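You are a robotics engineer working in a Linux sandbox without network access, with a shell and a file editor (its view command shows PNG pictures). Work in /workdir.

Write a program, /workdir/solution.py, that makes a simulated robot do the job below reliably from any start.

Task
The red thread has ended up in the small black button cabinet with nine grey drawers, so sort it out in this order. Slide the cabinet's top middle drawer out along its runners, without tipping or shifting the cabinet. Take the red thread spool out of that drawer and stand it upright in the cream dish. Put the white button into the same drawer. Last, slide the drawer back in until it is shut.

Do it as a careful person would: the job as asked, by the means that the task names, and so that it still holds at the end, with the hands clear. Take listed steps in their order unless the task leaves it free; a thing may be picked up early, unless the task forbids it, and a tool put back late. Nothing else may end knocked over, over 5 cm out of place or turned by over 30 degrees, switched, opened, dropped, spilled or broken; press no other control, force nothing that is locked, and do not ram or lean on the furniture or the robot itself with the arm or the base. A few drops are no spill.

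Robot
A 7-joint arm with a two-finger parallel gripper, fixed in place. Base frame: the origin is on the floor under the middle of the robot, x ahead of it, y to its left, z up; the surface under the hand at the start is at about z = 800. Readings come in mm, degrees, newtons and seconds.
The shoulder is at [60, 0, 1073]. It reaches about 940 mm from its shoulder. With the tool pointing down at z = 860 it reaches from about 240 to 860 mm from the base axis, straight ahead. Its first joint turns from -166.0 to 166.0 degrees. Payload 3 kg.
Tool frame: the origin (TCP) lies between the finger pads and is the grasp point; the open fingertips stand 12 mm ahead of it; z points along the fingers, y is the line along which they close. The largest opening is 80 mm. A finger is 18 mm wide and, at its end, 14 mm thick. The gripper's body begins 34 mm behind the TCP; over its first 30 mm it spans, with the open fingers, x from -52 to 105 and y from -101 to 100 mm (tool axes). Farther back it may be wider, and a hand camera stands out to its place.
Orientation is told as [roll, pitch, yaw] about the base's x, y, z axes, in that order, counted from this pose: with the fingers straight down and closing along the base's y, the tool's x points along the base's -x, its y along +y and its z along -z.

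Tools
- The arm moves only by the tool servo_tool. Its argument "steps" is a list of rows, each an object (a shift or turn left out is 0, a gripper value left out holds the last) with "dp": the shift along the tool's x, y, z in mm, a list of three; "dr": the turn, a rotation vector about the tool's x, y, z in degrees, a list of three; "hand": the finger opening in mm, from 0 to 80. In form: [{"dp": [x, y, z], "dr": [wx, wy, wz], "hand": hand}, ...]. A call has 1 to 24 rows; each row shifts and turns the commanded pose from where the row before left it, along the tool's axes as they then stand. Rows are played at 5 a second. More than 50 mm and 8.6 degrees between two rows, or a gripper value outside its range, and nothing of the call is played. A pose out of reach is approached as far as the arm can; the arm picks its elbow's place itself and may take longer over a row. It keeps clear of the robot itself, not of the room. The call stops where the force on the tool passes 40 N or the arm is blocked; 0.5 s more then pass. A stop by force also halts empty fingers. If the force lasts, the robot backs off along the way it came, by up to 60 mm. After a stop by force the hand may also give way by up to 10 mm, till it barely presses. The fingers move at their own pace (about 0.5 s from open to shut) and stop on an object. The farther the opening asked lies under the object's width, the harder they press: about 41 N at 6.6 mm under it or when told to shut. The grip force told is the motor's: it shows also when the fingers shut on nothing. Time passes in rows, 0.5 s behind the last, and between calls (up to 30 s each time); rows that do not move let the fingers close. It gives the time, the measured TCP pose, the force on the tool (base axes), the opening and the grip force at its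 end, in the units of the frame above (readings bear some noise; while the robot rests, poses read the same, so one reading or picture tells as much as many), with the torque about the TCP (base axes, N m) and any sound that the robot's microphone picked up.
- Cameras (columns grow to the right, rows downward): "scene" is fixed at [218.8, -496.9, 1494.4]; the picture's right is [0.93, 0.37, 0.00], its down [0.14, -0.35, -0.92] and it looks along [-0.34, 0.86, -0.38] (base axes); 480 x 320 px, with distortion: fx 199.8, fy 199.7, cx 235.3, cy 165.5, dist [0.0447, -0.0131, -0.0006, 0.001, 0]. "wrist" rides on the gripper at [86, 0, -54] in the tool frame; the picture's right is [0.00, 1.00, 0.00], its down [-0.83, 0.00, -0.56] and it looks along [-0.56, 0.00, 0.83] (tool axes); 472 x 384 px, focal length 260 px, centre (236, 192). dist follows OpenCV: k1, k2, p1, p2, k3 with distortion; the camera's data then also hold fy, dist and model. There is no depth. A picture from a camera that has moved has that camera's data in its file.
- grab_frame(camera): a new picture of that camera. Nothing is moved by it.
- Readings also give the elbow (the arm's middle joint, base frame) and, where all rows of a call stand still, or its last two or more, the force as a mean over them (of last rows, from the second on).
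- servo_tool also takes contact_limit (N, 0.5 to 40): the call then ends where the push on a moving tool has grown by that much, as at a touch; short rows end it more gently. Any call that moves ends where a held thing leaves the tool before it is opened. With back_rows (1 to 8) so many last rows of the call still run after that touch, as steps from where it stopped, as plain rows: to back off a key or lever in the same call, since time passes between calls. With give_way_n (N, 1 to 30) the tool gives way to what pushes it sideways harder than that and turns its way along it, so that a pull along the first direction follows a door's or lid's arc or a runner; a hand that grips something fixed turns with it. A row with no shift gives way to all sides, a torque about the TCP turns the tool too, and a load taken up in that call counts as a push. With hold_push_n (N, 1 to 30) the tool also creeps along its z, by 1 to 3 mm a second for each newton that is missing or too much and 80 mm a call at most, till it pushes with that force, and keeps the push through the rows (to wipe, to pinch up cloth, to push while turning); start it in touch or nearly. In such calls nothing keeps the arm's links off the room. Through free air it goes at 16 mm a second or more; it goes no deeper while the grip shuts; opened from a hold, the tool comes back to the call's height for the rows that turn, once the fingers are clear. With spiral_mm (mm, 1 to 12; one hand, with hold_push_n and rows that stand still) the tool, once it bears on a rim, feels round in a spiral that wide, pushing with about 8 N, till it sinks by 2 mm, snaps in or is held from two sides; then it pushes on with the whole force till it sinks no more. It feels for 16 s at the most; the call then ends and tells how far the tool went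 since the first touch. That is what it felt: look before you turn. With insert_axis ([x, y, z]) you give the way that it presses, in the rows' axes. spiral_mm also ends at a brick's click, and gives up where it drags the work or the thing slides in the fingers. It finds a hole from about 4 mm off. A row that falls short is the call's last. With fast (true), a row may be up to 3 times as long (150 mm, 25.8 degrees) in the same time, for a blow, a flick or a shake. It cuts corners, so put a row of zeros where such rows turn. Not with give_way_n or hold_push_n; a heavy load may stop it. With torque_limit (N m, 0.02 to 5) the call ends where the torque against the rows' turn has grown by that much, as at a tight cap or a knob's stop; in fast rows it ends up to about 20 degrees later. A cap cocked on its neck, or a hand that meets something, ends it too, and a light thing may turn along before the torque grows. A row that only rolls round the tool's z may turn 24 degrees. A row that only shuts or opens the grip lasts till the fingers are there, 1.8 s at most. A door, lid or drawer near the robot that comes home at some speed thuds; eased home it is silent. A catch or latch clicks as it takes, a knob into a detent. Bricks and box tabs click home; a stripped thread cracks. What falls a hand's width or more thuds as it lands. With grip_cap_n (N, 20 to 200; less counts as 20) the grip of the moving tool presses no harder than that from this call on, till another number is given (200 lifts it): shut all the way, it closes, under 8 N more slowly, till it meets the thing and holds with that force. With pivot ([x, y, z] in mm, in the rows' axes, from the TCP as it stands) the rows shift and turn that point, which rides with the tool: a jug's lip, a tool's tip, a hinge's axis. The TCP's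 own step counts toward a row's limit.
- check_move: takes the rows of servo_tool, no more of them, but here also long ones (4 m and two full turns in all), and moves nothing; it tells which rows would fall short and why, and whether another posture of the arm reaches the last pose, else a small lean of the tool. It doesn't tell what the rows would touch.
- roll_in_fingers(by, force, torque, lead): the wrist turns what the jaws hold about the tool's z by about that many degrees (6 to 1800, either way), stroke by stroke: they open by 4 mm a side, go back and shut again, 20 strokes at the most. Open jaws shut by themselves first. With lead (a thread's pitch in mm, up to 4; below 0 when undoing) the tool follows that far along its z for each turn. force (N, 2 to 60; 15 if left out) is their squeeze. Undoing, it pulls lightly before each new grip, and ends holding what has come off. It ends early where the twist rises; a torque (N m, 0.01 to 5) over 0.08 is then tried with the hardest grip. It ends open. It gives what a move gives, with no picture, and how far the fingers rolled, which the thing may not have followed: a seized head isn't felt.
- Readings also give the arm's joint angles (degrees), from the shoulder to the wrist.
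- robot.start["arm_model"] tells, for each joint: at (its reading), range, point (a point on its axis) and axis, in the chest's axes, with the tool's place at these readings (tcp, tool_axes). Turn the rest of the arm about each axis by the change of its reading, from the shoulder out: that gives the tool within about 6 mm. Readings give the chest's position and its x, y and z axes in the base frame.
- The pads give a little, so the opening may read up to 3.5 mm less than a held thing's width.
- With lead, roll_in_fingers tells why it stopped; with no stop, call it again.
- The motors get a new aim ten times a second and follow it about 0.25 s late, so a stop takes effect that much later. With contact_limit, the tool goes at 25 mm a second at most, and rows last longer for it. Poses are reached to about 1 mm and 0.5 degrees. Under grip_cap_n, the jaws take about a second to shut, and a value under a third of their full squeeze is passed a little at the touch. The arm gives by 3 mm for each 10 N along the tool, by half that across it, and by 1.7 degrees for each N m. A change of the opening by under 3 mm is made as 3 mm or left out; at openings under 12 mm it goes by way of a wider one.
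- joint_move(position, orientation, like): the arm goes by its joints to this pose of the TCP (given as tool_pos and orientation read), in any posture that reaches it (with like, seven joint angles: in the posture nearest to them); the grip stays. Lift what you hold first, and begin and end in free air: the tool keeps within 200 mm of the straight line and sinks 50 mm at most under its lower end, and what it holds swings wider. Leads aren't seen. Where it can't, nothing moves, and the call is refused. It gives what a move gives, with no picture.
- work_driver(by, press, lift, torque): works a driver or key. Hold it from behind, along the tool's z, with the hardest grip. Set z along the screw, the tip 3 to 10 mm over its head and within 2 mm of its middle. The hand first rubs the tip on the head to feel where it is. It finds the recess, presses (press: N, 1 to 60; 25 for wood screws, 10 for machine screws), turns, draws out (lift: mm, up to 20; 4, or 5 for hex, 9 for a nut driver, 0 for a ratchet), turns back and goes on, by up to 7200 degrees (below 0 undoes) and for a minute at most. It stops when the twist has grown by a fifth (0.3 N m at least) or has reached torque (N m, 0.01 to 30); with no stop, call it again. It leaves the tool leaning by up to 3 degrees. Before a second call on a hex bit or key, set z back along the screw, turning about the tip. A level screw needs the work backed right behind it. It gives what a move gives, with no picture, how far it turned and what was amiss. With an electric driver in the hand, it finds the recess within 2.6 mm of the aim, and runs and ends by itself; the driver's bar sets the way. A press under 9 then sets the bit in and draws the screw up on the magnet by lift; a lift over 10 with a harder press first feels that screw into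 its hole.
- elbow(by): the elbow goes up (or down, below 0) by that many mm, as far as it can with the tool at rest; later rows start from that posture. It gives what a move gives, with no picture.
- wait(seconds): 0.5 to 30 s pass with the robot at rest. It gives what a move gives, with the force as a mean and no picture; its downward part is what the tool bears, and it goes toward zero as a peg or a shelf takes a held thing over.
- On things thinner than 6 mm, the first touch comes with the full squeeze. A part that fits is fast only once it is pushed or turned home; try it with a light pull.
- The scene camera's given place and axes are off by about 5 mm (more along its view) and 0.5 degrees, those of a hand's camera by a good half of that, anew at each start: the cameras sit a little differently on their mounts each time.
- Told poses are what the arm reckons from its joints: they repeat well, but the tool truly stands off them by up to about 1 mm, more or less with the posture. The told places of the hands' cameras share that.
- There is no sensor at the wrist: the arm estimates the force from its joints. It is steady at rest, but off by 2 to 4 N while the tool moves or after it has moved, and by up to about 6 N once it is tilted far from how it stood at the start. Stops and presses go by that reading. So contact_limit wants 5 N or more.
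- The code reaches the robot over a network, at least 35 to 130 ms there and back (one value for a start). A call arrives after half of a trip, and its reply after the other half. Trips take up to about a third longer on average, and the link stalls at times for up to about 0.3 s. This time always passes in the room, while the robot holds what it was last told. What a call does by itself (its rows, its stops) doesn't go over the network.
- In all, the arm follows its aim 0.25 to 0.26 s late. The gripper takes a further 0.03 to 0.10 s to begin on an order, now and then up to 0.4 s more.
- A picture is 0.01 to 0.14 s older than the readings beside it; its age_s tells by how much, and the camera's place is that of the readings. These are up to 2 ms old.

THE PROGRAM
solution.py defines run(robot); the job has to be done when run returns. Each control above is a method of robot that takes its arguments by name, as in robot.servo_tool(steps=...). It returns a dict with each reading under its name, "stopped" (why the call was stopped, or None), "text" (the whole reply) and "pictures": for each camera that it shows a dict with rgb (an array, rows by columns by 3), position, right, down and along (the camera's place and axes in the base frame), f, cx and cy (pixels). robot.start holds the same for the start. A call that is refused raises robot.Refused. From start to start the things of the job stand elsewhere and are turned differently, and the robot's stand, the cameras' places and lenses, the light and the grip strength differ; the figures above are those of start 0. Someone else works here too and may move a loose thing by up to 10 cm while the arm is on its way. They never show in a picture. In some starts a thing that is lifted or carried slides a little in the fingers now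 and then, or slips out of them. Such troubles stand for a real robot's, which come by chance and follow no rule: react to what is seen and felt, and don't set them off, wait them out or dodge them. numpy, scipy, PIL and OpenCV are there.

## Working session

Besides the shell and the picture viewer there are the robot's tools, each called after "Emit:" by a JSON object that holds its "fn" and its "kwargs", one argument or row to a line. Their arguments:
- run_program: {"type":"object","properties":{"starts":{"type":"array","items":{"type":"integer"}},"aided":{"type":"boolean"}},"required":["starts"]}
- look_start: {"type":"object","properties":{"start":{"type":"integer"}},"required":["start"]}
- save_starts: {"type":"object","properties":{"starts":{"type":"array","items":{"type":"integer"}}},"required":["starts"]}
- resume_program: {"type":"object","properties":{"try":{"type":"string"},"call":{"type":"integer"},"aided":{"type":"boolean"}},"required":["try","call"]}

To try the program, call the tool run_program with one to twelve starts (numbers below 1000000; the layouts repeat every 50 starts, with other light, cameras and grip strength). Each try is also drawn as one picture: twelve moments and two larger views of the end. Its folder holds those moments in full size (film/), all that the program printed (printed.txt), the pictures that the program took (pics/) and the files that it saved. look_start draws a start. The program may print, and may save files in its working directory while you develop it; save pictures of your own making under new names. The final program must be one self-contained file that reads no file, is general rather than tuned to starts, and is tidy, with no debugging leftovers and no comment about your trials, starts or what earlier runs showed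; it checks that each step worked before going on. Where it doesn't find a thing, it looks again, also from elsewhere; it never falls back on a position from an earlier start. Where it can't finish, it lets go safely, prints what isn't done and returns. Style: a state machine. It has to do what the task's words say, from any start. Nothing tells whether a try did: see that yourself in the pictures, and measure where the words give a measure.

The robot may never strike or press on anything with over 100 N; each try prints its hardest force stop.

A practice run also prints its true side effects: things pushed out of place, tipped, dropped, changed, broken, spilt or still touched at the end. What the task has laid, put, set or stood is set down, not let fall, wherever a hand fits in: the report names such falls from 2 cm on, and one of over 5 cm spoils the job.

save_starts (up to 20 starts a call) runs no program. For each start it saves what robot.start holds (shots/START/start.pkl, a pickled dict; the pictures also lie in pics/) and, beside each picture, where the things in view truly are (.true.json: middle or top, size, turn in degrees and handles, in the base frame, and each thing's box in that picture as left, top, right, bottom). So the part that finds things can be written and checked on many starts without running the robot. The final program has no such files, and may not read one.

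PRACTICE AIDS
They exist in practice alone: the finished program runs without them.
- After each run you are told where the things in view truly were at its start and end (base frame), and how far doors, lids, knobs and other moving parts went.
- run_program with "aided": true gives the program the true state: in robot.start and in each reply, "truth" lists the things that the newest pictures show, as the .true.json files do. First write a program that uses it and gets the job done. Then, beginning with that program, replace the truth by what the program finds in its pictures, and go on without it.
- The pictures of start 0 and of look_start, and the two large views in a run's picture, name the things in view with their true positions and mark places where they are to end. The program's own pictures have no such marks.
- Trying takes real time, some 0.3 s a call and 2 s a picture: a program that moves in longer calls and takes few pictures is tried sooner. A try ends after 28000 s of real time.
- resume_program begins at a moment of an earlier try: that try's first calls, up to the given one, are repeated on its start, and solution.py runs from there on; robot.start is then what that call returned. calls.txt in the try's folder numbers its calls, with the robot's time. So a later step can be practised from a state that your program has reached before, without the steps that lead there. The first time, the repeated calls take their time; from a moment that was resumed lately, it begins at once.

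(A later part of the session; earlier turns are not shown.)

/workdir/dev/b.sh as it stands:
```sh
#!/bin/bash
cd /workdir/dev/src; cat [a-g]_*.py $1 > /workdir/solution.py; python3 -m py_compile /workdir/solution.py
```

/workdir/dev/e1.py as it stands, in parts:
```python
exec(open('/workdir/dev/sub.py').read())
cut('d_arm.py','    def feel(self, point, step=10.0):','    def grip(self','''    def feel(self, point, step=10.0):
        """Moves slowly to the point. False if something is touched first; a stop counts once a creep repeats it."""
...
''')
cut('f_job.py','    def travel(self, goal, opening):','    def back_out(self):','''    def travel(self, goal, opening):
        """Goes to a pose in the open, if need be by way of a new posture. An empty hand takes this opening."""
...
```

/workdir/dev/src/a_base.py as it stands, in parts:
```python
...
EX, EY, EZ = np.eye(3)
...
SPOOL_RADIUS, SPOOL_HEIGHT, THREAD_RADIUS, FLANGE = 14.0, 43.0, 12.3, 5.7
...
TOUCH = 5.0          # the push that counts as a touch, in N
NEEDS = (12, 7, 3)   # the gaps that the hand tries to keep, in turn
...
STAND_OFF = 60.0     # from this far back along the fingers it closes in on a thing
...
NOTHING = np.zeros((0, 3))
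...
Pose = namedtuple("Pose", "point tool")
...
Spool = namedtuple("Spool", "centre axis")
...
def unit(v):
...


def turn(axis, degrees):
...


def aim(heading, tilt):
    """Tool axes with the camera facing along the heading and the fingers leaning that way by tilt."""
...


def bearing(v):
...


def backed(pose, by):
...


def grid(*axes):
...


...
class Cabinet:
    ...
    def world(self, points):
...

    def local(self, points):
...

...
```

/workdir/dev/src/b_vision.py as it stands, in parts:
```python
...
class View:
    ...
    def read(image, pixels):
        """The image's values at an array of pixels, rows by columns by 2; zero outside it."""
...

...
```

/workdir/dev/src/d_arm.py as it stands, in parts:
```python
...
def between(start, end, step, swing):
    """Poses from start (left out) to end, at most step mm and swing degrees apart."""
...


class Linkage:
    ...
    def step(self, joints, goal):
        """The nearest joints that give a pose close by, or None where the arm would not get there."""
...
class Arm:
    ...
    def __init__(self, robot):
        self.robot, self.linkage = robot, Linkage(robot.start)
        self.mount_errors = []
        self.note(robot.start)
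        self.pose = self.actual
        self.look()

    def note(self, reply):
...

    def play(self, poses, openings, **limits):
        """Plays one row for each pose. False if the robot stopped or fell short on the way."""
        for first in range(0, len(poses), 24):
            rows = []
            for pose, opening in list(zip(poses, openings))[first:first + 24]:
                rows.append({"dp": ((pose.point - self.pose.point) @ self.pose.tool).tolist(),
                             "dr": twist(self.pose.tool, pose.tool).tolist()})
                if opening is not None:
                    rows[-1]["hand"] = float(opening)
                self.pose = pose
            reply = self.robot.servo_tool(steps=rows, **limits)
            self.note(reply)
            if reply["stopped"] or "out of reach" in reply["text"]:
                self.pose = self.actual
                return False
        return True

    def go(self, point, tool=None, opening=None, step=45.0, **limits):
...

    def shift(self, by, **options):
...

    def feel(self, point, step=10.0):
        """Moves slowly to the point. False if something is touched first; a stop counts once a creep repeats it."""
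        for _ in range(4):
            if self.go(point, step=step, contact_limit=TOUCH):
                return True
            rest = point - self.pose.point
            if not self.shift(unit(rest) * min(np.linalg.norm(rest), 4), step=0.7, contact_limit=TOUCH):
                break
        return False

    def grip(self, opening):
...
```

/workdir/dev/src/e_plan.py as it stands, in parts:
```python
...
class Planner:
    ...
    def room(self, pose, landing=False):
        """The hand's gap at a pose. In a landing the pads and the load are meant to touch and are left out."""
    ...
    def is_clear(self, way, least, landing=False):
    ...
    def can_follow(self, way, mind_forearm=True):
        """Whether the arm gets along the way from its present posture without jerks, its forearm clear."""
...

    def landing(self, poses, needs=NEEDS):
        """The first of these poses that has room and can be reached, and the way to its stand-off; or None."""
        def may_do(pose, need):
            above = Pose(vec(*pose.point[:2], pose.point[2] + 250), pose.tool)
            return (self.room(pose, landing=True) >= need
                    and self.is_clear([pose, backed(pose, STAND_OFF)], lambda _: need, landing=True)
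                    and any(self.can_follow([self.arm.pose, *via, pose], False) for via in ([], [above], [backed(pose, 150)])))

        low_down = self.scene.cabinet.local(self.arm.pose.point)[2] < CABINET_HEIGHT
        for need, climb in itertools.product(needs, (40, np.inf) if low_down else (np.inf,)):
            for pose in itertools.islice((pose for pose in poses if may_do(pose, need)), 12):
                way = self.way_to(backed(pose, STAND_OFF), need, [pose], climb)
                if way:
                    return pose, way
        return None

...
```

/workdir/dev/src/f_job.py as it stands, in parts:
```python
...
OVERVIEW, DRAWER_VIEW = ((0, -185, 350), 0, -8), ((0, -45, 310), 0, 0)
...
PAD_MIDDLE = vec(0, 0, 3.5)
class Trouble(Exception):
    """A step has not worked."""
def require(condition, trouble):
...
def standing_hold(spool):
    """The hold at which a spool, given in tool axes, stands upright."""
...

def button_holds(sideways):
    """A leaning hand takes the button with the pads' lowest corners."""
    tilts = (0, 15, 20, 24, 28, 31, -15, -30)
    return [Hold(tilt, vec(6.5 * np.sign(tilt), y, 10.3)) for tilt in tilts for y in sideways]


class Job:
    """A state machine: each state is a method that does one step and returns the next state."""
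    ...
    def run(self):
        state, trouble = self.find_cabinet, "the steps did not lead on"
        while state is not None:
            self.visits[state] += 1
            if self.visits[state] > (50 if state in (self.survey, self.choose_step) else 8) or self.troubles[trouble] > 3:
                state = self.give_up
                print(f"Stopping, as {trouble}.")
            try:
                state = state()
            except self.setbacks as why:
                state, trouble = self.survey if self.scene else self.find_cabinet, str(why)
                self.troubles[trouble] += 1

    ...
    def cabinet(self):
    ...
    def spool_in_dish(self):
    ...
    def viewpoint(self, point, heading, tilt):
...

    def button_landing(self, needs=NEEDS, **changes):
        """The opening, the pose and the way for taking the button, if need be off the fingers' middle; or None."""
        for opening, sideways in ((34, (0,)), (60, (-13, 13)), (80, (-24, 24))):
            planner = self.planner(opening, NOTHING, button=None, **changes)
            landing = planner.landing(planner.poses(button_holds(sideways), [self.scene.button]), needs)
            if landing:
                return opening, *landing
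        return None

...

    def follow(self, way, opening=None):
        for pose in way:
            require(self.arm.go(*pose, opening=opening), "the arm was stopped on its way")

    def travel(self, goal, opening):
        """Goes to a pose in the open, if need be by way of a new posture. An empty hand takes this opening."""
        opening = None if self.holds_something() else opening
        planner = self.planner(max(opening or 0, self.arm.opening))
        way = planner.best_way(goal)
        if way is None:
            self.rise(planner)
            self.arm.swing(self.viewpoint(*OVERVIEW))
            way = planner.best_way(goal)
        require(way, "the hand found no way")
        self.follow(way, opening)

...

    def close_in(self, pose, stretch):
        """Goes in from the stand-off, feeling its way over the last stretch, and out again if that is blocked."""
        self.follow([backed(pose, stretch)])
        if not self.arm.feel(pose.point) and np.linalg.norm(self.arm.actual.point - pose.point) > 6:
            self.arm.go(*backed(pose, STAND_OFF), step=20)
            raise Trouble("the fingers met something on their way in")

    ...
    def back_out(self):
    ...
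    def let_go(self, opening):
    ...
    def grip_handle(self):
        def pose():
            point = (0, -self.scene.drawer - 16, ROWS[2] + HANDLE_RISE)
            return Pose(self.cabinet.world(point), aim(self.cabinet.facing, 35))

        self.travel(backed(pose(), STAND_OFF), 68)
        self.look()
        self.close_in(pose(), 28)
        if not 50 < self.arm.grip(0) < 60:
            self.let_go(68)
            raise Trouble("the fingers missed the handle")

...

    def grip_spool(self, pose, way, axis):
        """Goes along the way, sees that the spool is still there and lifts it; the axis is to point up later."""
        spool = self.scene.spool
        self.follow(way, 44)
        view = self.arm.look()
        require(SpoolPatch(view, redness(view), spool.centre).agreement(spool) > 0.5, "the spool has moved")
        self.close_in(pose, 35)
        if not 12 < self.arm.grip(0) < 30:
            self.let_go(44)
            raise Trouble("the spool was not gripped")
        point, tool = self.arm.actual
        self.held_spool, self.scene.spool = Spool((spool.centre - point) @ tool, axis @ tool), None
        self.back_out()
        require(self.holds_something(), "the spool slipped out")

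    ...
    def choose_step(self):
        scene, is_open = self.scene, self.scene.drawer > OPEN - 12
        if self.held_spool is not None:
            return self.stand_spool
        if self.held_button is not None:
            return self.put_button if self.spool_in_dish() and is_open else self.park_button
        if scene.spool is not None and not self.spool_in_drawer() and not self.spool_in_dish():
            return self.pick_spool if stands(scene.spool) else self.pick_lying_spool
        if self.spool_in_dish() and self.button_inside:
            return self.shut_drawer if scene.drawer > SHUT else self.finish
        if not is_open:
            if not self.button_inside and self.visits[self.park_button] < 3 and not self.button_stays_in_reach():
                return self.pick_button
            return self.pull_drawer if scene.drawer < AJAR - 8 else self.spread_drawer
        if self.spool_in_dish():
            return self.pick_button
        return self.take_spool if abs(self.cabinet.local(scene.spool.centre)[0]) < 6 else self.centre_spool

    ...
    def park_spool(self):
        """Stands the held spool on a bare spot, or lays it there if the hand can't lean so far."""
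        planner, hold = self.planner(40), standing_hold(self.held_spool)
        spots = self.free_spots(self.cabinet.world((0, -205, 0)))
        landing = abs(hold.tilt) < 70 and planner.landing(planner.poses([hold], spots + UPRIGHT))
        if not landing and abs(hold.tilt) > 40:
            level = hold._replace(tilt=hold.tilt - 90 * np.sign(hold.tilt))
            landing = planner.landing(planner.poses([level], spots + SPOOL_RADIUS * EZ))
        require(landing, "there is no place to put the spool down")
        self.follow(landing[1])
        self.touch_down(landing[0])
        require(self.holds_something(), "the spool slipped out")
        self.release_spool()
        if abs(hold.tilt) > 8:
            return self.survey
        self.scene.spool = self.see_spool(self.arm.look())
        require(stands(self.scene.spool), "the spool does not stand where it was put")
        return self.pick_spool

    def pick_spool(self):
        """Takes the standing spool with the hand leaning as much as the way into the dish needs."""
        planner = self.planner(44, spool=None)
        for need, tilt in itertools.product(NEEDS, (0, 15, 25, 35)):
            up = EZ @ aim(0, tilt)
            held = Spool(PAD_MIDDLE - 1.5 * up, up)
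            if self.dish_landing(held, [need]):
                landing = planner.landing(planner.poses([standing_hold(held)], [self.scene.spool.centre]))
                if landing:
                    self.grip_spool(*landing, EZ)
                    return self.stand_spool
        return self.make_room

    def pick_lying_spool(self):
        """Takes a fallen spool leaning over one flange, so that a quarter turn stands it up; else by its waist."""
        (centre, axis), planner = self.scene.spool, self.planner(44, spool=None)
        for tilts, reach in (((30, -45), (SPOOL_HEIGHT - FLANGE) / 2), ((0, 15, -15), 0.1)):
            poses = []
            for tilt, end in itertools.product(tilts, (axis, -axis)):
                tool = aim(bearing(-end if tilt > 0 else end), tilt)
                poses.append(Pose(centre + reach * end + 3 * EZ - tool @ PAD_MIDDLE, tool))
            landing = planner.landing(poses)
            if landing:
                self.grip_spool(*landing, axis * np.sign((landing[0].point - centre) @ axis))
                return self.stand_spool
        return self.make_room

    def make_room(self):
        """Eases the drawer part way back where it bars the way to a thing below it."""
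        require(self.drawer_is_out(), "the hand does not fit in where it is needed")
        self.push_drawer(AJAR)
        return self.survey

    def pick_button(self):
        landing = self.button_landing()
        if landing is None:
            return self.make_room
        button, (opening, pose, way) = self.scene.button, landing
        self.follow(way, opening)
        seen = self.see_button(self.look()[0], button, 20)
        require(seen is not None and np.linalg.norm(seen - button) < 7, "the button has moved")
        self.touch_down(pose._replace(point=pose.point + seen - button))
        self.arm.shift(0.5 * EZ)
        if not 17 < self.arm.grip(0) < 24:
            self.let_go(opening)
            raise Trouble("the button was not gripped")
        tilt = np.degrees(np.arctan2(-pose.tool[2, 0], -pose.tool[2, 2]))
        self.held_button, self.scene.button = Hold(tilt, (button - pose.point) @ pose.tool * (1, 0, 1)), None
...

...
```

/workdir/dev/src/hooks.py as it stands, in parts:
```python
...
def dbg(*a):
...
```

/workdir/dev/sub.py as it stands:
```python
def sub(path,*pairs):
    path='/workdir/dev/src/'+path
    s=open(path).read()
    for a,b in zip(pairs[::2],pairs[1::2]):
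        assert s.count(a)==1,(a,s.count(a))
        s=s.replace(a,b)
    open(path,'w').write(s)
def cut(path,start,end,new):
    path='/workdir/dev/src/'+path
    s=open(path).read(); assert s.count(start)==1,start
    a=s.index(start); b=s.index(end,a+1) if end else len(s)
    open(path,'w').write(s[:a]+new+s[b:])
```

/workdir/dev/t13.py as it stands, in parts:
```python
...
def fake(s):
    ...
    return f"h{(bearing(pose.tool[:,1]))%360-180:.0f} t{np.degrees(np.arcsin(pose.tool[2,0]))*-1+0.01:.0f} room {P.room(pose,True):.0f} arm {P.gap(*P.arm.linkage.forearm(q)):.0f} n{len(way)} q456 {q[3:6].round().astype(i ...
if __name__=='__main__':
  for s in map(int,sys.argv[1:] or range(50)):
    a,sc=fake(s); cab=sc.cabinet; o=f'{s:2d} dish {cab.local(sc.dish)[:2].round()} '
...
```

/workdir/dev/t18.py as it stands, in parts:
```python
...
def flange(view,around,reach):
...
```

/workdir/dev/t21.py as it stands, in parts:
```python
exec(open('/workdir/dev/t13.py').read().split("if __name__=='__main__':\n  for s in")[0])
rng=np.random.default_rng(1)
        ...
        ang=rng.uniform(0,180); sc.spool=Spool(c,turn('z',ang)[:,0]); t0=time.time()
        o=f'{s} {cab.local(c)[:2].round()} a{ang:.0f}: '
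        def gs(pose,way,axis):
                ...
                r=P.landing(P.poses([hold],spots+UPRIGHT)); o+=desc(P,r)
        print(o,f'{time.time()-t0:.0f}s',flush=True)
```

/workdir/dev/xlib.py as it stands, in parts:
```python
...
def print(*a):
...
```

```bash
cd /workdir; cat > dev/e2.py <<'EOF'
exec(open('/workdir/dev/sub.py').read())
sub('d_arm.py','''            self.note(reply)
            if reply["stopped"] or "out of reach" in reply["text"]:
''','''            self.note(reply)
            self.touched = "force" in (reply["stopped"] or "")
            if reply["stopped"] or "out of reach" in reply["text"]:
''','''        self.mount_errors = []
        self.note''','''        self.mount_errors, self.touched = [], False
        self.note''',
'''            if not self.shift(unit(rest) * min(np.linalg.norm(rest), 4), step=0.7, contact_limit=TOUCH):
                break
''','''            creep = unit(rest) * min(np.linalg.norm(rest), 4)
            if not self.touched or not self.shift(creep, step=0.7, contact_limit=TOUCH):
                break
''')
cut('f_job.py','    def follow(self, way','    def travel(','''    def follow(self, way, opening=None):
        """Goes along the way; the fingers close at its start or open at its end."""
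        widens = opening is not None and opening > self.arm.opening + 2
        for pose in way:
            require(self.arm.go(*pose, opening=None if widens else opening), "the arm was stopped on its way")
        if widens:
            self.arm.grip(opening)

''')
cut('e_plan.py','    def landing(self, poses','        low_down =','''    def may_land(self, pose, need):
        """A quick test of whether the hand has room at a pose and on its way in, and the arm can take it there."""
        above = Pose(pose.point + 250 * EZ, pose.tool)
        ways = ([self.arm.pose, *via, pose] for via in ([], [above], [backed(pose, 150)]))
        return (self.room(pose, landing=True) >= need
                and self.is_clear([pose, backed(pose, STAND_OFF)], lambda _: need, landing=True)
                and any(self.can_follow(way, mind_forearm=False) for way in ways))

    def landing(self, poses, needs=NEEDS):
        """The first of these poses that has room and can be reached, and the way to its stand-off; or None."""
''')
sub('e_plan.py','if may_do(pose, need)), 12)','if self.may_land(pose, need)), 12)')
sub('f_job.py','''    def close_in(self, pose, stretch):
        """Goes in from the stand-off, feeling its way over the last stretch, and out again if that is blocked."""
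        self.follow([backed(pose, stretch)])
        if not self.arm.feel(pose.point) and np.linalg.norm(self.arm.actual.point - pose.point) > 6:
''','''    def close_in(self, pose, slack):
        """Feels its way in from the stand-off, and goes out again if it is stopped more than this short."""
        self.follow([backed(pose, 24 + slack)])
        if not self.arm.feel(pose.point) and np.linalg.norm(self.arm.actual.point - pose.point) > slack:
''','self.close_in(pose(), 28)','self.close_in(pose(), 4)','self.close_in(pose, 35)','self.close_in(pose, 11)',
'''    def grip_spool(self, pose, way, axis):''','''    def grip_spool(self, pose, way, opening, axis):''',
'self.follow(way, 44)','self.follow(way, opening)','self.let_go(44)','self.let_go(opening)','self.grip_spool(*landing, EZ)','self.grip_spool(*landing, 44, EZ)')
cut('f_job.py','    def pick_lying_spool(self):','    def make_room','''    def pick_lying_spool(self):
        """Takes a fallen spool so that a quarter turn stands it up, or else by its waist, to lay it elsewhere."""
        spool, planner = self.scene.spool, self.planner(37, spool=None)
        landing = planner.landing(lying_grips(spool)) or planner.landing(lying_grips(spool, (0, 15, -15), 0.1))
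        if landing is None:
            return self.make_room
        pose, way = landing
        self.grip_spool(pose, way, 37, spool.axis * np.sign((pose.point - spool.centre) @ spool.axis))
        return self.stand_spool

''')
sub('f_job.py','''def button_holds(sideways):''','''def lying_grips(spool, tilts=(30, -45), reach=(SPOOL_HEIGHT - FLANGE) / 2):
    """Poses that grip a lying spool this far from its middle; by default they lean out over a flange."""
    poses = []
    for tilt, end in itertools.product(tilts, (spool.axis, -spool.axis)):
        tool = aim(bearing(-end if tilt > 0 else end), tilt)
        poses.append(Pose(spool.centre + reach * end + 3 * EZ - tool @ PAD_MIDDLE, tool))
    return poses


def button_holds(sideways):''',
'''            level = hold._replace(tilt=hold.tilt - 90 * np.sign(hold.tilt))
            landing = planner.landing(planner.poses([level], spots + SPOOL_RADIUS * EZ))
''','''            landing = self.lying_landing(spots)
''','''    def button_landing(self''','''    def lying_landing(self, spots):
        """A landing that lays the held spool on one of these spots, so that it can be gripped there to stand it up."""
        planner, later, hold = self.planner(40), self.planner(37, NOTHING), standing_hold(self.held_spool)

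        def leads_on(pose):
            grips = lying_grips(Spool(pose.point + pose.tool @ hold.point, pose.tool @ self.held_spool.axis))
            return planner.room(pose, landing=True) > NEEDS[-1] and any(later.may_land(g, NEEDS[1]) for g in grips)

        poses = planner.poses([hold._replace(tilt=hold.tilt - 90 * np.sign(hold.tilt))], spots + SPOOL_RADIUS * EZ)
        return planner.landing(list(itertools.islice(filter(leads_on, poses), 30)) + poses[:100])

    def button_landing(self''')
EOF
python3 dev/e2.py; dev/b.sh hooks.py
cat > dev/t31.py <<'EOF'
exec(open('/workdir/dev/t13.py').read().split("if __name__=='__main__':\n  for s in")[0])
class SimArm(Arm):
    def __init__(s,a): s.linkage=a.linkage; s.pose=s.actual=a.pose; s.joints=a.joints; s.opening=80; s.home=(a.pose,a.joints); s.load=False
    def play(s,poses,openings,**k):
        for p,o in zip(poses,openings):
            for r in between(s.pose,p,20,5):
                q=s.linkage.step(s.joints,r)
                if q is not None: s.joints=q
            s.pose=s.actual=p
            if o is not None: s.opening=max(o,17)
        return True
    def look(s): return None
    def swing(s,p): s.pose,s.joints=s.home; s.actual=s.pose
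def desc2(p): return f"h{(bearing(p.tool[:,1]))%360-180:.0f}t{np.degrees(np.arctan2(-p.tool[2,0],-p.tool[2,2]))+0.01:.0f}"
class SimJob(Job):
    def __init__(s,a,sc):
        s.arm=SimArm(a); s.scene=sc; s.held_spool=s.held_button=None; s.spool_astray=True; s.button_inside=False; s.visits=Counter(); s.troubles=Counter(); s.o=[]
    def look(s): return None,True
    def see_dish(s,*a): return s.scene.dish
    def see_spool(s,*a): return s.scene.spool
    def touch_down(s,pose): s.arm.go(*pose); s.o.append(f'{desc2(pose)}@{s.cabinet.local(pose.point)[:2].round().astype(int)}'); return 0
    def survey(s): s.travel(s.viewpoint(*OVERVIEW),80); return s.choose_step
    def push_drawer(s,to): s.scene.drawer=to
    def grip_spool(s,pose,way,opening,axis):
        sp=s.scene.spool; s.follow(way,opening); s.arm.go(*pose); s.arm.grip(0); s.o.append(desc2(pose))
        s.held_spool,s.scene.spool=Spool((sp.centre-pose.point)@pose.tool,axis@pose.tool),None; s.back_out()
if __name__=='__main__':
  for s in map(int,sys.argv[1:]):
    rng=np.random.default_rng(s)
    for k in range(2):
        a,sc=fake(s); cab=sc.cabinet
        g=grid(np.arange(-140,150,20),np.arange(-240,-39,20),(0,)); sc.spots=np.c_[cab.world(g),np.full(len(g),50)]
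        if sc.button is not None: sc.spots=sc.spots[np.linalg.norm(sc.spots[:,:3]-sc.button,axis=1)>50]
        while True:
            c=cab.world((rng.uniform(-150,150),rng.uniform(-260,-45),14))
            if np.linalg.norm((c-sc.dish)[:2])>80: break
        if k==1: c=sc.dish+14*EZ
        ang=rng.uniform(0,180); sc.spool=Spool(c,turn('z',ang)[:,0]); t0=time.time()
        J=SimJob(a,sc); st=J.choose_step; res='LOOP'
        for i in range(24):
            if J.spool_in_dish(): res='OK'; break
            if st.__name__ not in('survey','choose_step','stand_spool'): J.o.append(st.__name__.replace('_spool',''))
            try: st=st()
            except Trouble as e: res='FAIL '+str(e); break
        print(s,cab.local(c)[:2].round(),f'a{ang:.0f}',res,' '.join(J.o[:16]),f'{time.time()-t0:.0f}s',flush=True)
EOF
(timeout 550 python3 dev/t31.py 0 1 2 3 4 5 39 > /tmp/a.txt 2>&1 & timeout 550 python3 dev/t31.py 6 7 8 9 10 38 40 > /tmp/b.txt 2>&1; wait); cut -c1-220 /tmp/a.txt /tmp/b.txt
```

```text
0 [-138. -256.] a146 OK pick_lying h56t30 h-105t-60@[  24 -145] 0s
0 [  18. -133.] a131 OK pick_lying make_room pick_lying h41t0 park h-10t0@[  40 -240] pick_lying h-10t30 h-105t-60@[  24 -145] 2s
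1 [  4. -56.] a26 FAIL the hand does not fit in where it is needed pick_lying make_room pick_lying make_room 0s
1 [  52. -120.] a76 LOOP pick_lying make_room pick_lying h-14t0 park h-30t0@[   0 -200] pick_lying h-30t0 park h-30t0@[   0 -200] pick_lying h-30t0 park h-30t0@[   0 -200] pick_lying h-30t0 5s
2 [ -72. -196.] a147 OK pick_lying h57t30 park h-90t-60@[   6 -220] pick h15t35 h-30t35@[  34 -114] 6s
2 [  35. -112.] a131 LOOP pick_lying make_room pick_lying h41t15 park h-40t15@[  -1 -201] pick_lying h140t0 park h-10t0@[   0 -200] pick_lying h-10t0 park h-5t0@[   0 -200] pick_lying h-5t0 10s
3 [-124. -209.] a144 OK pick_lying h54t-45 h10t45@[  -3 -231] 3s
3 [  -4. -226.] a20 OK pick_lying h-70t15 park h75t15@[  81 -180] pick_lying h75t30 h-75t-60@[   9 -232] 2s
4 [ 143. -243.] a109 OK pick_lying h19t30 h-105t-60@[  83 -132] 0s
4 [  77. -120.] a31 FAIL the hand does not fit in where it is needed pick_lying make_room pick_lying make_room 0s
5 [   5. -199.] a10 OK pick_lying h100t-45 h-10t45@[ 56 -91] 1s
5 [ 57. -86.] a8 FAIL the hand does not fit in where it is needed pick_lying make_room pick_lying make_room 0s
39 [-109. -194.] a104 LOOP pick_lying h14t15 park h0t15@[   0 -241] pick_lying h0t0 park h0t0@[   0 -240] pick_lying h0t0 park h0t0@[   0 -240] pick_lying h0t0 park h0t0@[   0 -240] 19s
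39 [  50. -164.] a120 LOOP pick_lying make_room pick_lying h30t0 park h-60t0@[   0 -240] pick_lying h-60t0 park h0t0@[   0 -240] pick_lying h0t0 park h0t0@[   0 -240] pick_lying h0t0 15s
6 [ -39. -179.] a178 OK pick_lying h88t-45 h0t45@[  40 -140] 1s
6 [  40. -135.] a22 FAIL the hand does not fit in where it is needed pick_lying make_room pick_lying make_room 0s
7 [  83. -212.] a54 OK pick_lying h-36t30 h-105t-60@[  95 -107] 0s
7 [ 89. -95.] a148 FAIL the hand does not fit in where it is needed pick_lying make_room pick_lying make_room 0s
8 [ 111. -176.] a79 OK pick_lying h-11t30 park h-90t-60@[   6 -200] pick h-10t35 h-25t35@[ -6 -98] 5s
8 [ -5. -96.] a86 OK pick_lying make_room pick_lying h-4t15 park h-30t15@[  -1 -201] pick_lying h150t0 park h-30t0@[   0 -200] pick_lying h-30t0 park h-35t0@[   0 -200] pick_lying h-35t30 6s
9 [ 111. -198.] a109 OK pick_lying h19t30 park h-90t-60@[   6 -220] pick h-30t25 h-15t25@[   4 -121] 6s
9 [   4. -110.] a165 FAIL the hand does not fit in where it is needed pick_lying make_room pick_lying make_room 0s
10 [   4. -231.] a124 OK pick_lying h34t30 h-75t-60@[ 105 -176] 0s
10 [  92. -170.] a61 LOOP pick_lying h-29t15 park h-30t15@[  -1 -201] pick_lying h-30t0 park h-30t0@[   0 -200] pick_lying h-30t0 park h-30t0@[   0 -200] pick_lying h-30t0 park h-30t0@[   0 -200] 16s
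38 [ 130. -252.] a150 OK pick_lying h60t30 h-105t-60@[  67 -175] 1s
38 [  61. -163.] a13 OK pick_lying make_room pick_lying h103t15 park h-35t15@[ -21 -221] pick_lying h145t0 park h-35t0@[ -20 -220] pick_lying h-35t0 park h-25t0@[ -20 -220] pick_lying h-25t30 10s
40 [ 133. -247.] a124 OK pick_lying h34t30 h-75t-60@[  64 -183] 0s
40 [  51. -177.] a132 OK pick_lying make_room pick_lying h42t0 park h-40t0@[ -40 -200] pick_lying h-40t0 park h-60t0@[ -40 -200] pick_lying h120t-45 h20t45@[  53 -182] 6s
```

```bash
cd /workdir; cat > dev/t32.py <<'EOF'
__name__='x'
exec(open('/workdir/dev/t31.py').read())
for s,d in ((1,44),(39,110),(39,44),(39,0),(10,110),(2,44)):
    a,sc=fake(s); cab=sc.cabinet; sc.drawer=d
    J=SimJob(a,sc); P=J.planner(37,NOTHING)
    print('layout',s,'drawer',d,'cab',cab.foot[:2],'dish',cab.local(sc.dish)[:2].round())
    for y in (-160,-200,-240):
        row=''
        for x in (-140,-70,0,70,140):
            c=cab.world((x,y,14)); o=''
            if np.linalg.norm((c-sc.dish)[:2])<90: row+='%-30s'%'dish'; continue
            for ang in range(0,180,15):
                gs=lying_grips(Spool(c,turn('z',ang)[:,0]))
                m=any(P.may_land(g,7) for g in gs)
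                o+=('L' if P.landing(gs) else 'm') if m else '.'
            row+='%-30s'%o
        print(y,row)
EOF
timeout 500 python3 dev/t32.py
```

```text
layout 1 drawer 44 cab [330. 645.] dish [  52. -120.]
-160 LLLL.L.LLLLL                  LLLLmmLLLLLL                  dish                          dish                          LLL..LLLLLLL                  
-200 LLLL...LLLLL                  LLLmm.LLLLLL                  LL.mmLLLLL.L                  dish                          LLLLLLLLLLLL                  
-240 LLLLLL.LLLLL                  LLL...LLLLLL                  LLL..LLLLLLL                  LLLLLLLLLLLL                  LLLLLLLLLLLL                  
layout 39 drawer 110 cab [280. 595.] dish [  50. -164.]
-160 LLLm...mLLLL                  LLLL...L...L                  dish                          dish                          LLL....LLLLL                  
-200 LLL.....LLLL                  LLL....LLLLL                  dish                          dish                          LLL..LLLLLLL                  
-240 LLm..L..LLLL                  LL.....mLLLL                  Lm....mLLL.L                  dish                          LLLLmLLLLLLL                  
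layout 39 drawer 44 cab [280. 595.] dish [  50. -164.]
-160 LLLm...mLLLL                  LLLL...LLL.L                  dish                          dish                          LLL....LLLLL                  
-200 LLL.....LLLL                  LLL....LLLLL                  dish                          dish                          LLLL.LLLLLLL                  
-240 LLLLLL..LLLL                  LL.....mLLLL                  LL....mLLL.L                  dish                          LLLLLLLLLLLL                  
layout 39 drawer 0 cab [280. 595.] dish [  50. -164.]
-160 LLLm...mLLLL                  LLLL...LLL.L                  dish                          dish                          LLL....LLLLL                  
-200 LLL.....LLLL                  LLL....LLLLL                  dish                          dish                          LLLL.LLLLLLL                  
-240 LLLLLL..LLLL                  LLL..L.mLLLL                  LL....mLLL.L                  dish                          LLLLLLLLLLLL                  
layout 10 drawer 110 cab [230. 645.] dish [  92. -170.]
-160 LLLLmm..LLLL                  LLLLmm.LLL.L                  LLLL........                  dish                          dish                          
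-200 LLLL....LLLL                  LLLLm..LLLLL                  LLL...mL...L                  dish                          dish                          
-240 LLLL.L..LLLL                  LLL.....LLLL                  LLL....LLLLL                  dish                          dish                          
layout 2 drawer 44 cab [280. 645.] dish [  35. -112.]
-160 LLLLmm.LLLLL                  LLLL.m.LLL.L                  dish                          dish                          LLLLLLLLLLLL                  
-200 LLLL...LLLLL                  LLLm...LLLLL                  LL..m.LLLLLL                  LL.LmLLLLLLL                  LLLLLLLLLLLL                  
-240 LLLLLL..LLLL                  LLL....LLLLL                  LLL...LLLLLL                  LLLLLLLLLLLL                  LLLLLLLLLLLL                  
```

```bash
cd /workdir; cat > dev/e3.py <<'EOF'
exec(open('/workdir/dev/sub.py').read())
cut('f_job.py','    def lying_landing(self, spots):','    def button_landing(self','')
sub('f_job.py','''            landing = self.lying_landing(spots)
''','''            poses = planner.poses([hold._replace(tilt=hold.tilt - 90 * np.sign(hold.tilt))], spots + SPOOL_RADIUS * EZ)
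            along_face = [pose for pose in poses if abs(pose.tool[:, 1] @ self.cabinet.axes[:, 1]) > 0.8]
            landing = planner.landing(along_face) or planner.landing(poses)
''')
EOF
python3 dev/e3.py; dev/b.sh hooks.py
(timeout 550 python3 dev/t31.py 0 1 2 3 39 11 12 > /tmp/a.txt 2>&1 & timeout 550 python3 dev/t31.py 8 10 38 40 13 14 15 > /tmp/b.txt 2>&1; wait); cut -c1-190 /tmp/a.txt /tmp/b.txt
```

```text
0 [-138. -256.] a146 OK pick_lying h56t30 h-105t-60@[  24 -145] 0s
0 [  18. -133.] a131 OK pick_lying make_room pick_lying h41t0 park h-60t0@[  40 -240] pick_lying h120t30 h90t-60@[   5 -140] 1s
1 [  4. -56.] a26 FAIL the hand does not fit in where it is needed pick_lying make_room pick_lying make_room 0s
1 [  52. -120.] a76 LOOP pick_lying make_room pick_lying h-14t0 park h-60t0@[   0 -200] pick_lying h-60t0 park h-60t0@[   0 -200] pick_lying h-60t0 park h-60t0@[   0 -200] pick_lying h-60t0 
2 [ -72. -196.] a147 OK pick_lying h57t30 park h-90t-60@[   6 -220] pick h15t35 h-30t35@[  34 -114] 6s
2 [  35. -112.] a131 LOOP pick_lying make_room pick_lying h41t15 park h-60t15@[  -1 -201] pick_lying h120t0 park h-60t0@[   0 -200] pick_lying h-60t0 park h-60t0@[   0 -200] pick_lying h-60t
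3 [-124. -209.] a144 OK pick_lying h54t-45 h10t45@[  -3 -231] 3s
3 [  -4. -226.] a20 OK pick_lying h-70t15 park h75t15@[  81 -180] pick_lying h75t30 h-75t-60@[   9 -232] 1s
39 [-109. -194.] a104 LOOP pick_lying h14t15 park h-60t15@[  -1 -241] pick_lying h-60t0 park h-60t0@[   0 -240] pick_lying h-60t0 park h-60t0@[   0 -240] pick_lying h-60t0 park h-60t0@[   0 
39 [  50. -164.] a120 LOOP pick_lying make_room pick_lying h30t0 park h-60t0@[   0 -240] pick_lying h-60t0 park h-60t0@[   0 -240] pick_lying h-60t0 park h-60t0@[   0 -240] pick_lying h-60t0
11 [  30. -254.] a27 LOOP pick_lying h-63t0 park h-60t0@[ -20 -220] pick_lying h-60t0 park h-60t0@[ -20 -220] pick_lying h-60t0 park h-60t0@[ -20 -220] pick_lying h-60t0 park h-60t0@[ -20 -2
11 [ -80. -123.] a23 LOOP pick_lying h-67t15 park h-60t15@[  -1 -221] pick_lying h-60t15 park h-60t15@[  -1 -221] pick_lying h-60t15 park h-60t15@[  -1 -221] pick_lying h-60t15 park h-60t15@
12 [-75. -56.] a34 FAIL the hand does not fit in where it is needed pick_lying make_room pick_lying make_room 0s
12 [ 108. -232.] a41 LOOP pick_lying h-49t0 park h-60t0@[   0 -240] pick_lying h-60t0 park h-60t0@[   0 -240] pick_lying h-60t0 park h-60t0@[   0 -240] pick_lying h-60t0 park h-60t0@[   0 -2
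8 [ 111. -176.] a79 OK pick_lying h-11t30 park h-90t-60@[   6 -200] pick h-10t35 h-25t35@[ -6 -98] 5s
8 [ -5. -96.] a86 OK pick_lying make_room pick_lying h-4t15 park h-60t15@[  -1 -221] pick_lying h120t30 h120t-60@[ -17 -106] 2s
10 [   4. -231.] a124 OK pick_lying h34t30 h-75t-60@[ 105 -176] 0s
10 [  92. -170.] a61 OK pick_lying h-29t15 park h-60t15@[  -1 -201] pick_lying h120t-45 h15t45@[  93 -175] 2s
38 [ 130. -252.] a150 OK pick_lying h60t30 h-105t-60@[  67 -175] 1s
38 [  61. -163.] a13 OK pick_lying make_room pick_lying h103t15 park h-60t15@[ -21 -221] pick_lying h120t-45 h0t45@[  61 -168] 2s
40 [ 133. -247.] a124 OK pick_lying h34t30 h-75t-60@[  64 -183] 0s
40 [  51. -177.] a132 OK pick_lying make_room pick_lying h42t0 park h-60t0@[ -40 -200] pick_lying h120t-45 h20t45@[  53 -182] 2s
13 [109. -76.] a146 OK pick_lying h-124t-45 park h10t45@[   1 -205] pick h-25t15 h-40t15@[-93 -83] 49s
13 [-92. -82.] a170 FAIL the hand does not fit in where it is needed pick_lying make_room pick_lying make_room 0s
14 [ 61. -75.] a115 FAIL the hand does not fit in where it is needed pick_lying make_room pick_lying make_room 0s
14 [  80. -162.] a129 OK pick_lying make_room pick_lying h39t0 park h-60t0@[   0 -220] pick_lying h120t-45 h10t45@[  81 -167] 1s
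15 [ 58. -85.] a62 LOOP pick_lying make_room pick_lying h-28t15 park h-60t15@[ -61 -221] pick_lying h120t0 park h-60t0@[ -40 -240] pick_lying h-60t0 park h-60t0@[ -40 -240] pick_lying h120t0
15 [   9. -161.] a26 OK pick_lying make_room pick_lying h-64t15 park h-60t15@[ -61 -221] pick_lying h120t0 park h75t0@[ -80 -200] pick_lying h75t-45 h15t45@[  10 -166] 6s
```

```bash
cd /workdir; sed -i 's/self.cabinet.axes\[:, 1\]) > 0.8\]/self.cabinet.axes[:, 1]) > 0.99]/' dev/src/f_job.py; dev/b.sh hooks.py
(timeout 550 python3 dev/t31.py 0 1 2 3 39 11 12 > /tmp/a.txt 2>&1 & timeout 550 python3 dev/t31.py 8 10 38 40 16 14 15 > /tmp/b.txt 2>&1; wait); cut -c1-150 /tmp/a.txt /tmp/b.txt
```

```text
0 [-138. -256.] a146 OK pick_lying h56t30 h-105t-60@[  24 -145] 0s
0 [  18. -133.] a131 OK pick_lying make_room pick_lying h41t0 park h-90t0@[  40 -240] pick_lying h90t30 h90t-60@[   5 -140] 1s
1 [  4. -56.] a26 FAIL the hand does not fit in where it is needed pick_lying make_room pick_lying make_room 0s
1 [  52. -120.] a76 OK pick_lying make_room pick_lying h-14t0 park h-90t0@[   0 -220] pick_lying h90t-45 h-10t45@[  51 -125] 1s
2 [ -72. -196.] a147 OK pick_lying h57t30 park h-90t-60@[   6 -220] pick h15t35 h-30t35@[  34 -114] 6s
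2 [  35. -112.] a131 OK pick_lying make_room pick_lying h41t15 park h-90t15@[  -1 -220] pick_lying h90t-45 h-45t45@[  31 -116] 2s
3 [-124. -209.] a144 OK pick_lying h54t-45 h10t45@[  -3 -231] 3s
3 [  -4. -226.] a20 OK pick_lying h-70t15 park h90t15@[  81 -180] pick_lying h90t30 h-75t-60@[   9 -232] 1s
39 [-109. -194.] a104 OK pick_lying h14t15 park h-90t15@[ -41 -200] pick_lying h90t-45 h0t45@[  50 -169] 2s
39 [  50. -164.] a120 OK pick_lying make_room pick_lying h30t0 park h-90t0@[ -40 -200] pick_lying h90t-45 h5t45@[  50 -169] 1s
11 [  30. -254.] a27 OK pick_lying h-63t0 park h-90t0@[   0 -240] pick_lying h90t30 h105t-60@[ -86 -135] 1s
11 [ -80. -123.] a23 OK pick_lying h-67t15 park h-90t15@[  -1 -240] pick_lying h90t30 h105t-60@[ -86 -135] 1s
12 [-75. -56.] a34 FAIL the hand does not fit in where it is needed pick_lying make_room pick_lying make_room 0s
12 [ 108. -232.] a41 OK pick_lying h-49t0 park h-90t0@[   0 -240] pick_lying h90t-45 h-15t45@[ 107 -237] 1s
8 [ 111. -176.] a79 OK pick_lying h-11t30 park h-90t-60@[   6 -200] pick h-10t35 h-25t35@[ -6 -98] 5s
8 [ -5. -96.] a86 OK pick_lying make_room pick_lying h-4t15 park h-90t15@[  -1 -220] pick_lying h90t30 h120t-60@[ -17 -106] 2s
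10 [   4. -231.] a124 OK pick_lying h34t30 h-75t-60@[ 105 -176] 0s
10 [  92. -170.] a61 OK pick_lying h-29t15 park h-90t15@[  -1 -240] pick_lying h90t-45 h5t45@[  92 -175] 3s
38 [ 130. -252.] a150 OK pick_lying h60t30 h-105t-60@[  67 -175] 1s
38 [  61. -163.] a13 OK pick_lying make_room pick_lying h103t15 park h90t15@[ -19 -220] pick_lying h90t-45 h-5t45@[  61 -168] 1s
40 [ 133. -247.] a124 OK pick_lying h34t30 h-75t-60@[  64 -183] 0s
40 [  51. -177.] a132 OK pick_lying make_room pick_lying h42t0 park h-90t0@[ -40 -200] pick_lying h90t-45 h10t45@[  52 -182] 4s
16 [-122. -185.] a112 OK pick_lying h22t30 h-120t-60@[  75 -120] 0s
16 [  70. -107.] a154 FAIL the hand does not fit in where it is needed pick_lying make_room pick_lying make_room 0s
14 [ 61. -75.] a115 FAIL the hand does not fit in where it is needed pick_lying make_room pick_lying make_room 0s
14 [  80. -162.] a129 OK pick_lying make_room pick_lying h39t0 park h-90t0@[   0 -220] pick_lying h90t-45 h5t45@[  80 -167] 1s
15 [ 58. -85.] a62 OK pick_lying make_room pick_lying h-28t15 park h-90t15@[ -81 -180] pick_lying h90t-45 h60t45@[  14 -164] 8s
15 [   9. -161.] a26 OK pick_lying make_room pick_lying h-64t15 park h90t15@[ -79 -200] pick_lying h-90t30 h-105t-60@[  15 -173] 1s
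```

```bash
cd /workdir; cat > dev/src/sab.py <<'EOF'

# ======== development: topple the spool once, to practise the recovery ========
_old_rel=Job.release_spool
def _rel(self):
    s=self.arm.robot
    if not s.__dict__.get('done'):
        s.done=True; dbg('SABOTAGE')
        self.arm.grip(34); self.arm.shift(17*EZ)
        self.arm.shift(self.arm.pose.tool[:,1]*17*(1 if self.arm.pose.tool[0,1]>0 else -1),step=17)
        self.arm.grip(60)
        self.arm.go(*backed(self.arm.pose,45),step=20); self.held_spool=None
        raise Trouble('sabotage')
    return _old_rel(self)
Job.release_spool=_rel
EOF
dev/b.sh "hooks.py sab.py"
```

```text
(no output)
```

Emit:
{"fn": "run_program", "kwargs": {
  "starts": [38,42,44],
  "aided": true
}}

```text
start 38: the program ran to its end; ended at 132 s after 91 calls; force stops 0; side effects: none; picture: runs/023_start38/film.png
truly, at the start (base frame, mm): top centre drawer of the button cabinet middle [280.0, 768.0, 987.0], slid to 0.0 (shut 0.0, open 115.0); button dish top [341.0, 532.0, 806.0], turned 179.0 degrees; button middle [149.0, 512.0, 802.0], turned 104.0 degrees; top left drawer of the button cabinet middle [181.0, 768.0, 987.0], slid to 0.0 (shut 0.0, open 115.0)
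truly, at the end (base frame, mm): top centre drawer of the button cabinet middle [282.0, 770.0, 987.0], slid to 0.0 (shut 0.0, open 115.0); thread spool middle [335.0, 530.0, 828.0], turned -83.0 degrees; button dish top [341.0, 532.0, 806.0], turned 179.0 degrees; top left drawer of the button cabinet middle [183.0, 772.0, 987.0], slid to 0.0 (shut 0.0, open 115.0); top right drawer of the button cabinet middle [380.0, 769.0, 987.0], slid to 0.0 (shut 0.0, open 115.0); button middle [282.0, 803.0, 968.0], turned -91.0 degrees; button dish middle [341.0, 532.0, 813.0], turned 179.0 degrees; middle centre drawer of the button cabinet middle [282.0, 770.0, 908.0], slid to 0.0 (shut 0.0, open 115.0); button cabinet middle [282.0, 777.0, 920.0], turned -91.0 degrees; middle left drawer of the button cabinet middle [183.0, 772.0, 908.0], slid to 0.0 (shut 0.0, open 115.0); middle right drawer of the button cabinet middle [380.0, 769.0, 908.0], slid to 0.0 (shut 0.0, open 115.0); bottom centre drawer of the button cabinet middle [282.0, 770.0, 830.0], slid to 0.0 (shut 0.0, open 115.0); button middle [500.0, 470.0, 802.0], turned -90.0 degrees; bottom left drawer of the button cabinet middle [183.0, 772.0, 830.0], slid to 0.0 (shut 0.0, open 115.0); bottom right drawer of the button cabinet middle [380.0, 769.0, 830.0], slid to 0.0 (shut 0.0, open 115.0)
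truly, parts that move: top centre drawer of the button cabinet slides from 0 (shut) to 115 (open) mm: 0 at the start, 0 to 109.1 on the way, 0 at the end; top left drawer of the button cabinet slides from 0 (shut) to 115 (open) mm: 0 at the start, 0 to 0 on the way, 0 at the end; top right drawer of the button cabinet slides from 0 (shut) to 115 (open) mm: 0 at the start, 0 to 0 on the way, 0 at the end; middle centre drawer of the button cabinet slides from 0 (shut) to 115 (open) mm: 0 at the start, 0 to 0 on the way, 0 at the end; middle right drawer of the button cabinet slides from 0 (shut) to 115 (open) mm: 0 at the start, 0 to 0 on the way, 0 at the end; middle left drawer of the button cabinet slides from 0 (shut) to 115 (open) mm: 0 at the start, 0 to 0 on the way, 0 at the end; bottom centre drawer of the button cabinet slides from 0 (shut) to 115 (open) mm: 0 at the start, 0 to 0 on the way, 0 at the end; bottom right drawer of the button cabinet slides from 0 (shut) to 115 (open) mm: 0 at the start, 0 to 0 on the way, 0 at the end
Done: the spool stands in the dish, the white button is in the drawer, and the drawer is shut.

start 42: the program ran to its end; ended at 144 s after 108 calls; force stops 0; side effects: none; picture: runs/023_start42/film.png
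truly, at the start (base frame, mm): top centre drawer of the button cabinet middle [280.0, 718.0, 987.0], slid to 0.0 (shut 0.0, open 115.0); button dish top [339.0, 464.0, 806.0], turned 126.0 degrees; button middle [341.0, 589.0, 802.0], turned 29.0 degrees
truly, at the end (base frame, mm): top centre drawer of the button cabinet middle [280.0, 720.0, 987.0], slid to 0.0 (shut 0.0, open 115.0); thread spool middle [353.0, 451.0, 828.0], turned -95.0 degrees; button dish top [339.0, 464.0, 806.0], turned 126.0 degrees; top right drawer of the button cabinet middle [379.0, 719.0, 987.0], slid to 0.0 (shut 0.0, open 115.0); top left drawer of the button cabinet middle [182.0, 720.0, 987.0], slid to 0.0 (shut 0.0, open 115.0); button dish middle [339.0, 464.0, 813.0], turned 126.0 degrees; middle centre drawer of the button cabinet middle [280.0, 720.0, 908.0], slid to 0.0 (shut 0.0, open 115.0); button cabinet middle [280.0, 726.0, 920.0], turned -90.0 degrees; middle right drawer of the button cabinet middle [379.0, 719.0, 908.0], slid to 0.0 (shut 0.0, open 115.0); middle left drawer of the button cabinet middle [182.0, 720.0, 908.0], slid to 0.0 (shut 0.0, open 115.0); bottom centre drawer of the button cabinet middle [280.0, 720.0, 830.0], slid to 0.0 (shut 0.0, open 115.0); button middle [500.0, 420.0, 802.0], turned -90.0 degrees; bottom right drawer of the button cabinet middle [379.0, 719.0, 830.0], slid to 0.0 (shut 0.0, open 115.0); bottom left drawer of the button cabinet middle [182.0, 720.0, 830.0], slid to 0.0 (shut 0.0, open 115.0)
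truly, parts that move: top centre drawer of the button cabinet slides from 0 (shut) to 115 (open) mm: 0 at the start, 0 to 109.3 on the way, 0 at the end; top right drawer of the button cabinet slides from 0 (shut) to 115 (open) mm: 0 at the start, 0 to 0 on the way, 0 at the end; top left drawer of the button cabinet slides from 0 (shut) to 115 (open) mm: 0 at the start, 0 to 0 on the way, 0 at the end; middle centre drawer of the button cabinet slides from 0 (shut) to 115 (open) mm: 0 at the start, 0 to 0 on the way, 0 at the end; middle right drawer of the button cabinet slides from 0 (shut) to 115 (open) mm: 0 at the start, 0 to 0 on the way, 0 at the end; middle left drawer of the button cabinet slides from 0 (shut) to 115 (open) mm: 0 at the start, 0 to 0 on the way, 0 at the end; bottom centre drawer of the button cabinet slides from 0 (shut) to 115 (open) mm: 0 at the start, 0 to 0 on the way, 0 at the end; bottom right drawer of the button cabinet slides from 0 (shut) to 115 (open) mm: 0 at the start, 0 to 0 on the way, 0 at the end
Done: the spool stands in the dish, the white button is in the drawer, and the drawer is shut.

start 44: the program ran to its end; ended at 153 s after 110 calls; force stops 0; side effects: none; picture: runs/023_start44/film.png
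truly, at the start (base frame, mm): top centre drawer of the button cabinet middle [330.0, 668.0, 987.0], slid to 0.0 (shut 0.0, open 115.0); button dish top [405.0, 426.0, 806.0], turned 85.0 degrees; button middle [282.0, 548.0, 802.0], turned 162.0 degrees; top left drawer of the button cabinet middle [231.0, 668.0, 987.0], slid to 0.0 (shut 0.0, open 115.0)
truly, at the end (base frame, mm): top centre drawer of the button cabinet middle [329.0, 669.0, 987.0], slid to 0.0 (shut 0.0, open 115.0); thread spool middle [416.0, 416.0, 828.0], turned -77.0 degrees; button dish top [405.0, 426.0, 806.0], turned 85.0 degrees; top right drawer of the button cabinet middle [428.0, 668.0, 987.0], slid to 0.0 (shut 0.0, open 115.0); top left drawer of the button cabinet middle [230.0, 670.0, 987.0], slid to 0.0 (shut 0.0, open 115.0); button dish middle [405.0, 426.0, 813.0], turned 85.0 degrees; middle centre drawer of the button cabinet middle [329.0, 669.0, 908.0], slid to 0.0 (shut 0.0, open 115.0); button cabinet middle [329.0, 676.0, 920.0], turned -91.0 degrees; middle right drawer of the button cabinet middle [428.0, 668.0, 908.0], slid to 0.0 (shut 0.0, open 115.0); middle left drawer of the button cabinet middle [230.0, 670.0, 908.0], slid to 0.0 (shut 0.0, open 115.0); bottom centre drawer of the button cabinet middle [329.0, 669.0, 830.0], slid to 0.0 (shut 0.0, open 115.0); button middle [550.0, 370.0, 802.0], turned -90.0 degrees; bottom right drawer of the button cabinet middle [428.0, 668.0, 830.0], slid to 0.0 (shut 0.0, open 115.0); bottom left drawer of the button cabinet middle [230.0, 670.0, 830.0], slid to 0.0 (shut 0.0, open 115.0)
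truly, parts that move: top centre drawer of the button cabinet slides from 0 (shut) to 115 (open) mm: 0 at the start, 0 to 109.9 on the way, 0 at the end; top left drawer of the button cabinet slides from 0 (shut) to 115 (open) mm: 0 at the start, 0 to 0 on the way, 0 at the end; top right drawer of the button cabinet slides from 0 (shut) to 115 (open) mm: 0 at the start, 0 to 0 on the way, 0 at the end; middle centre drawer of the button cabinet slides from 0 (shut) to 115 (open) mm: 0 at the start, 0 to 0 on the way, 0 at the end; middle left drawer of the button cabinet slides from 0 (shut) to 115 (open) mm: 0 at the start, 0 to 0 on the way, 0 at the end; middle right drawer of the button cabinet slides from 0 (shut) to 115 (open) mm: 0 at the start, 0 to 0 on the way, 0 at the end; bottom centre drawer of the button cabinet slides from 0 (shut) to 115 (open) mm: 0 at the start, 0 to 0 on the way, 0 at the end; bottom left drawer of the button cabinet slides from 0 (shut) to 115 (open) mm: 0 at the start, 0 to 0 on the way, 0 at the end
Done: the spool stands in the dish, the white button is in the drawer, and the drawer is shut.
```

```bash
cd /workdir; cat > dev/src/sab.py <<'EOF'

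# ======== development: let the spool go askew once, to practise the recovery ========
_old_take=Job.take_spool
def take_spool(self):
    r=_old_take(self)
    if self.held_spool is not None:
        dbg('SABOTAGE'); self.held_spool=Spool(self.held_spool.centre,EZ@aim(0,SAB_TILT))
    return r
Job.take_spool=take_spool
SAB_TILT=39
EOF
dev/b.sh "hooks.py sab.py"
```

```text
(no output)
```

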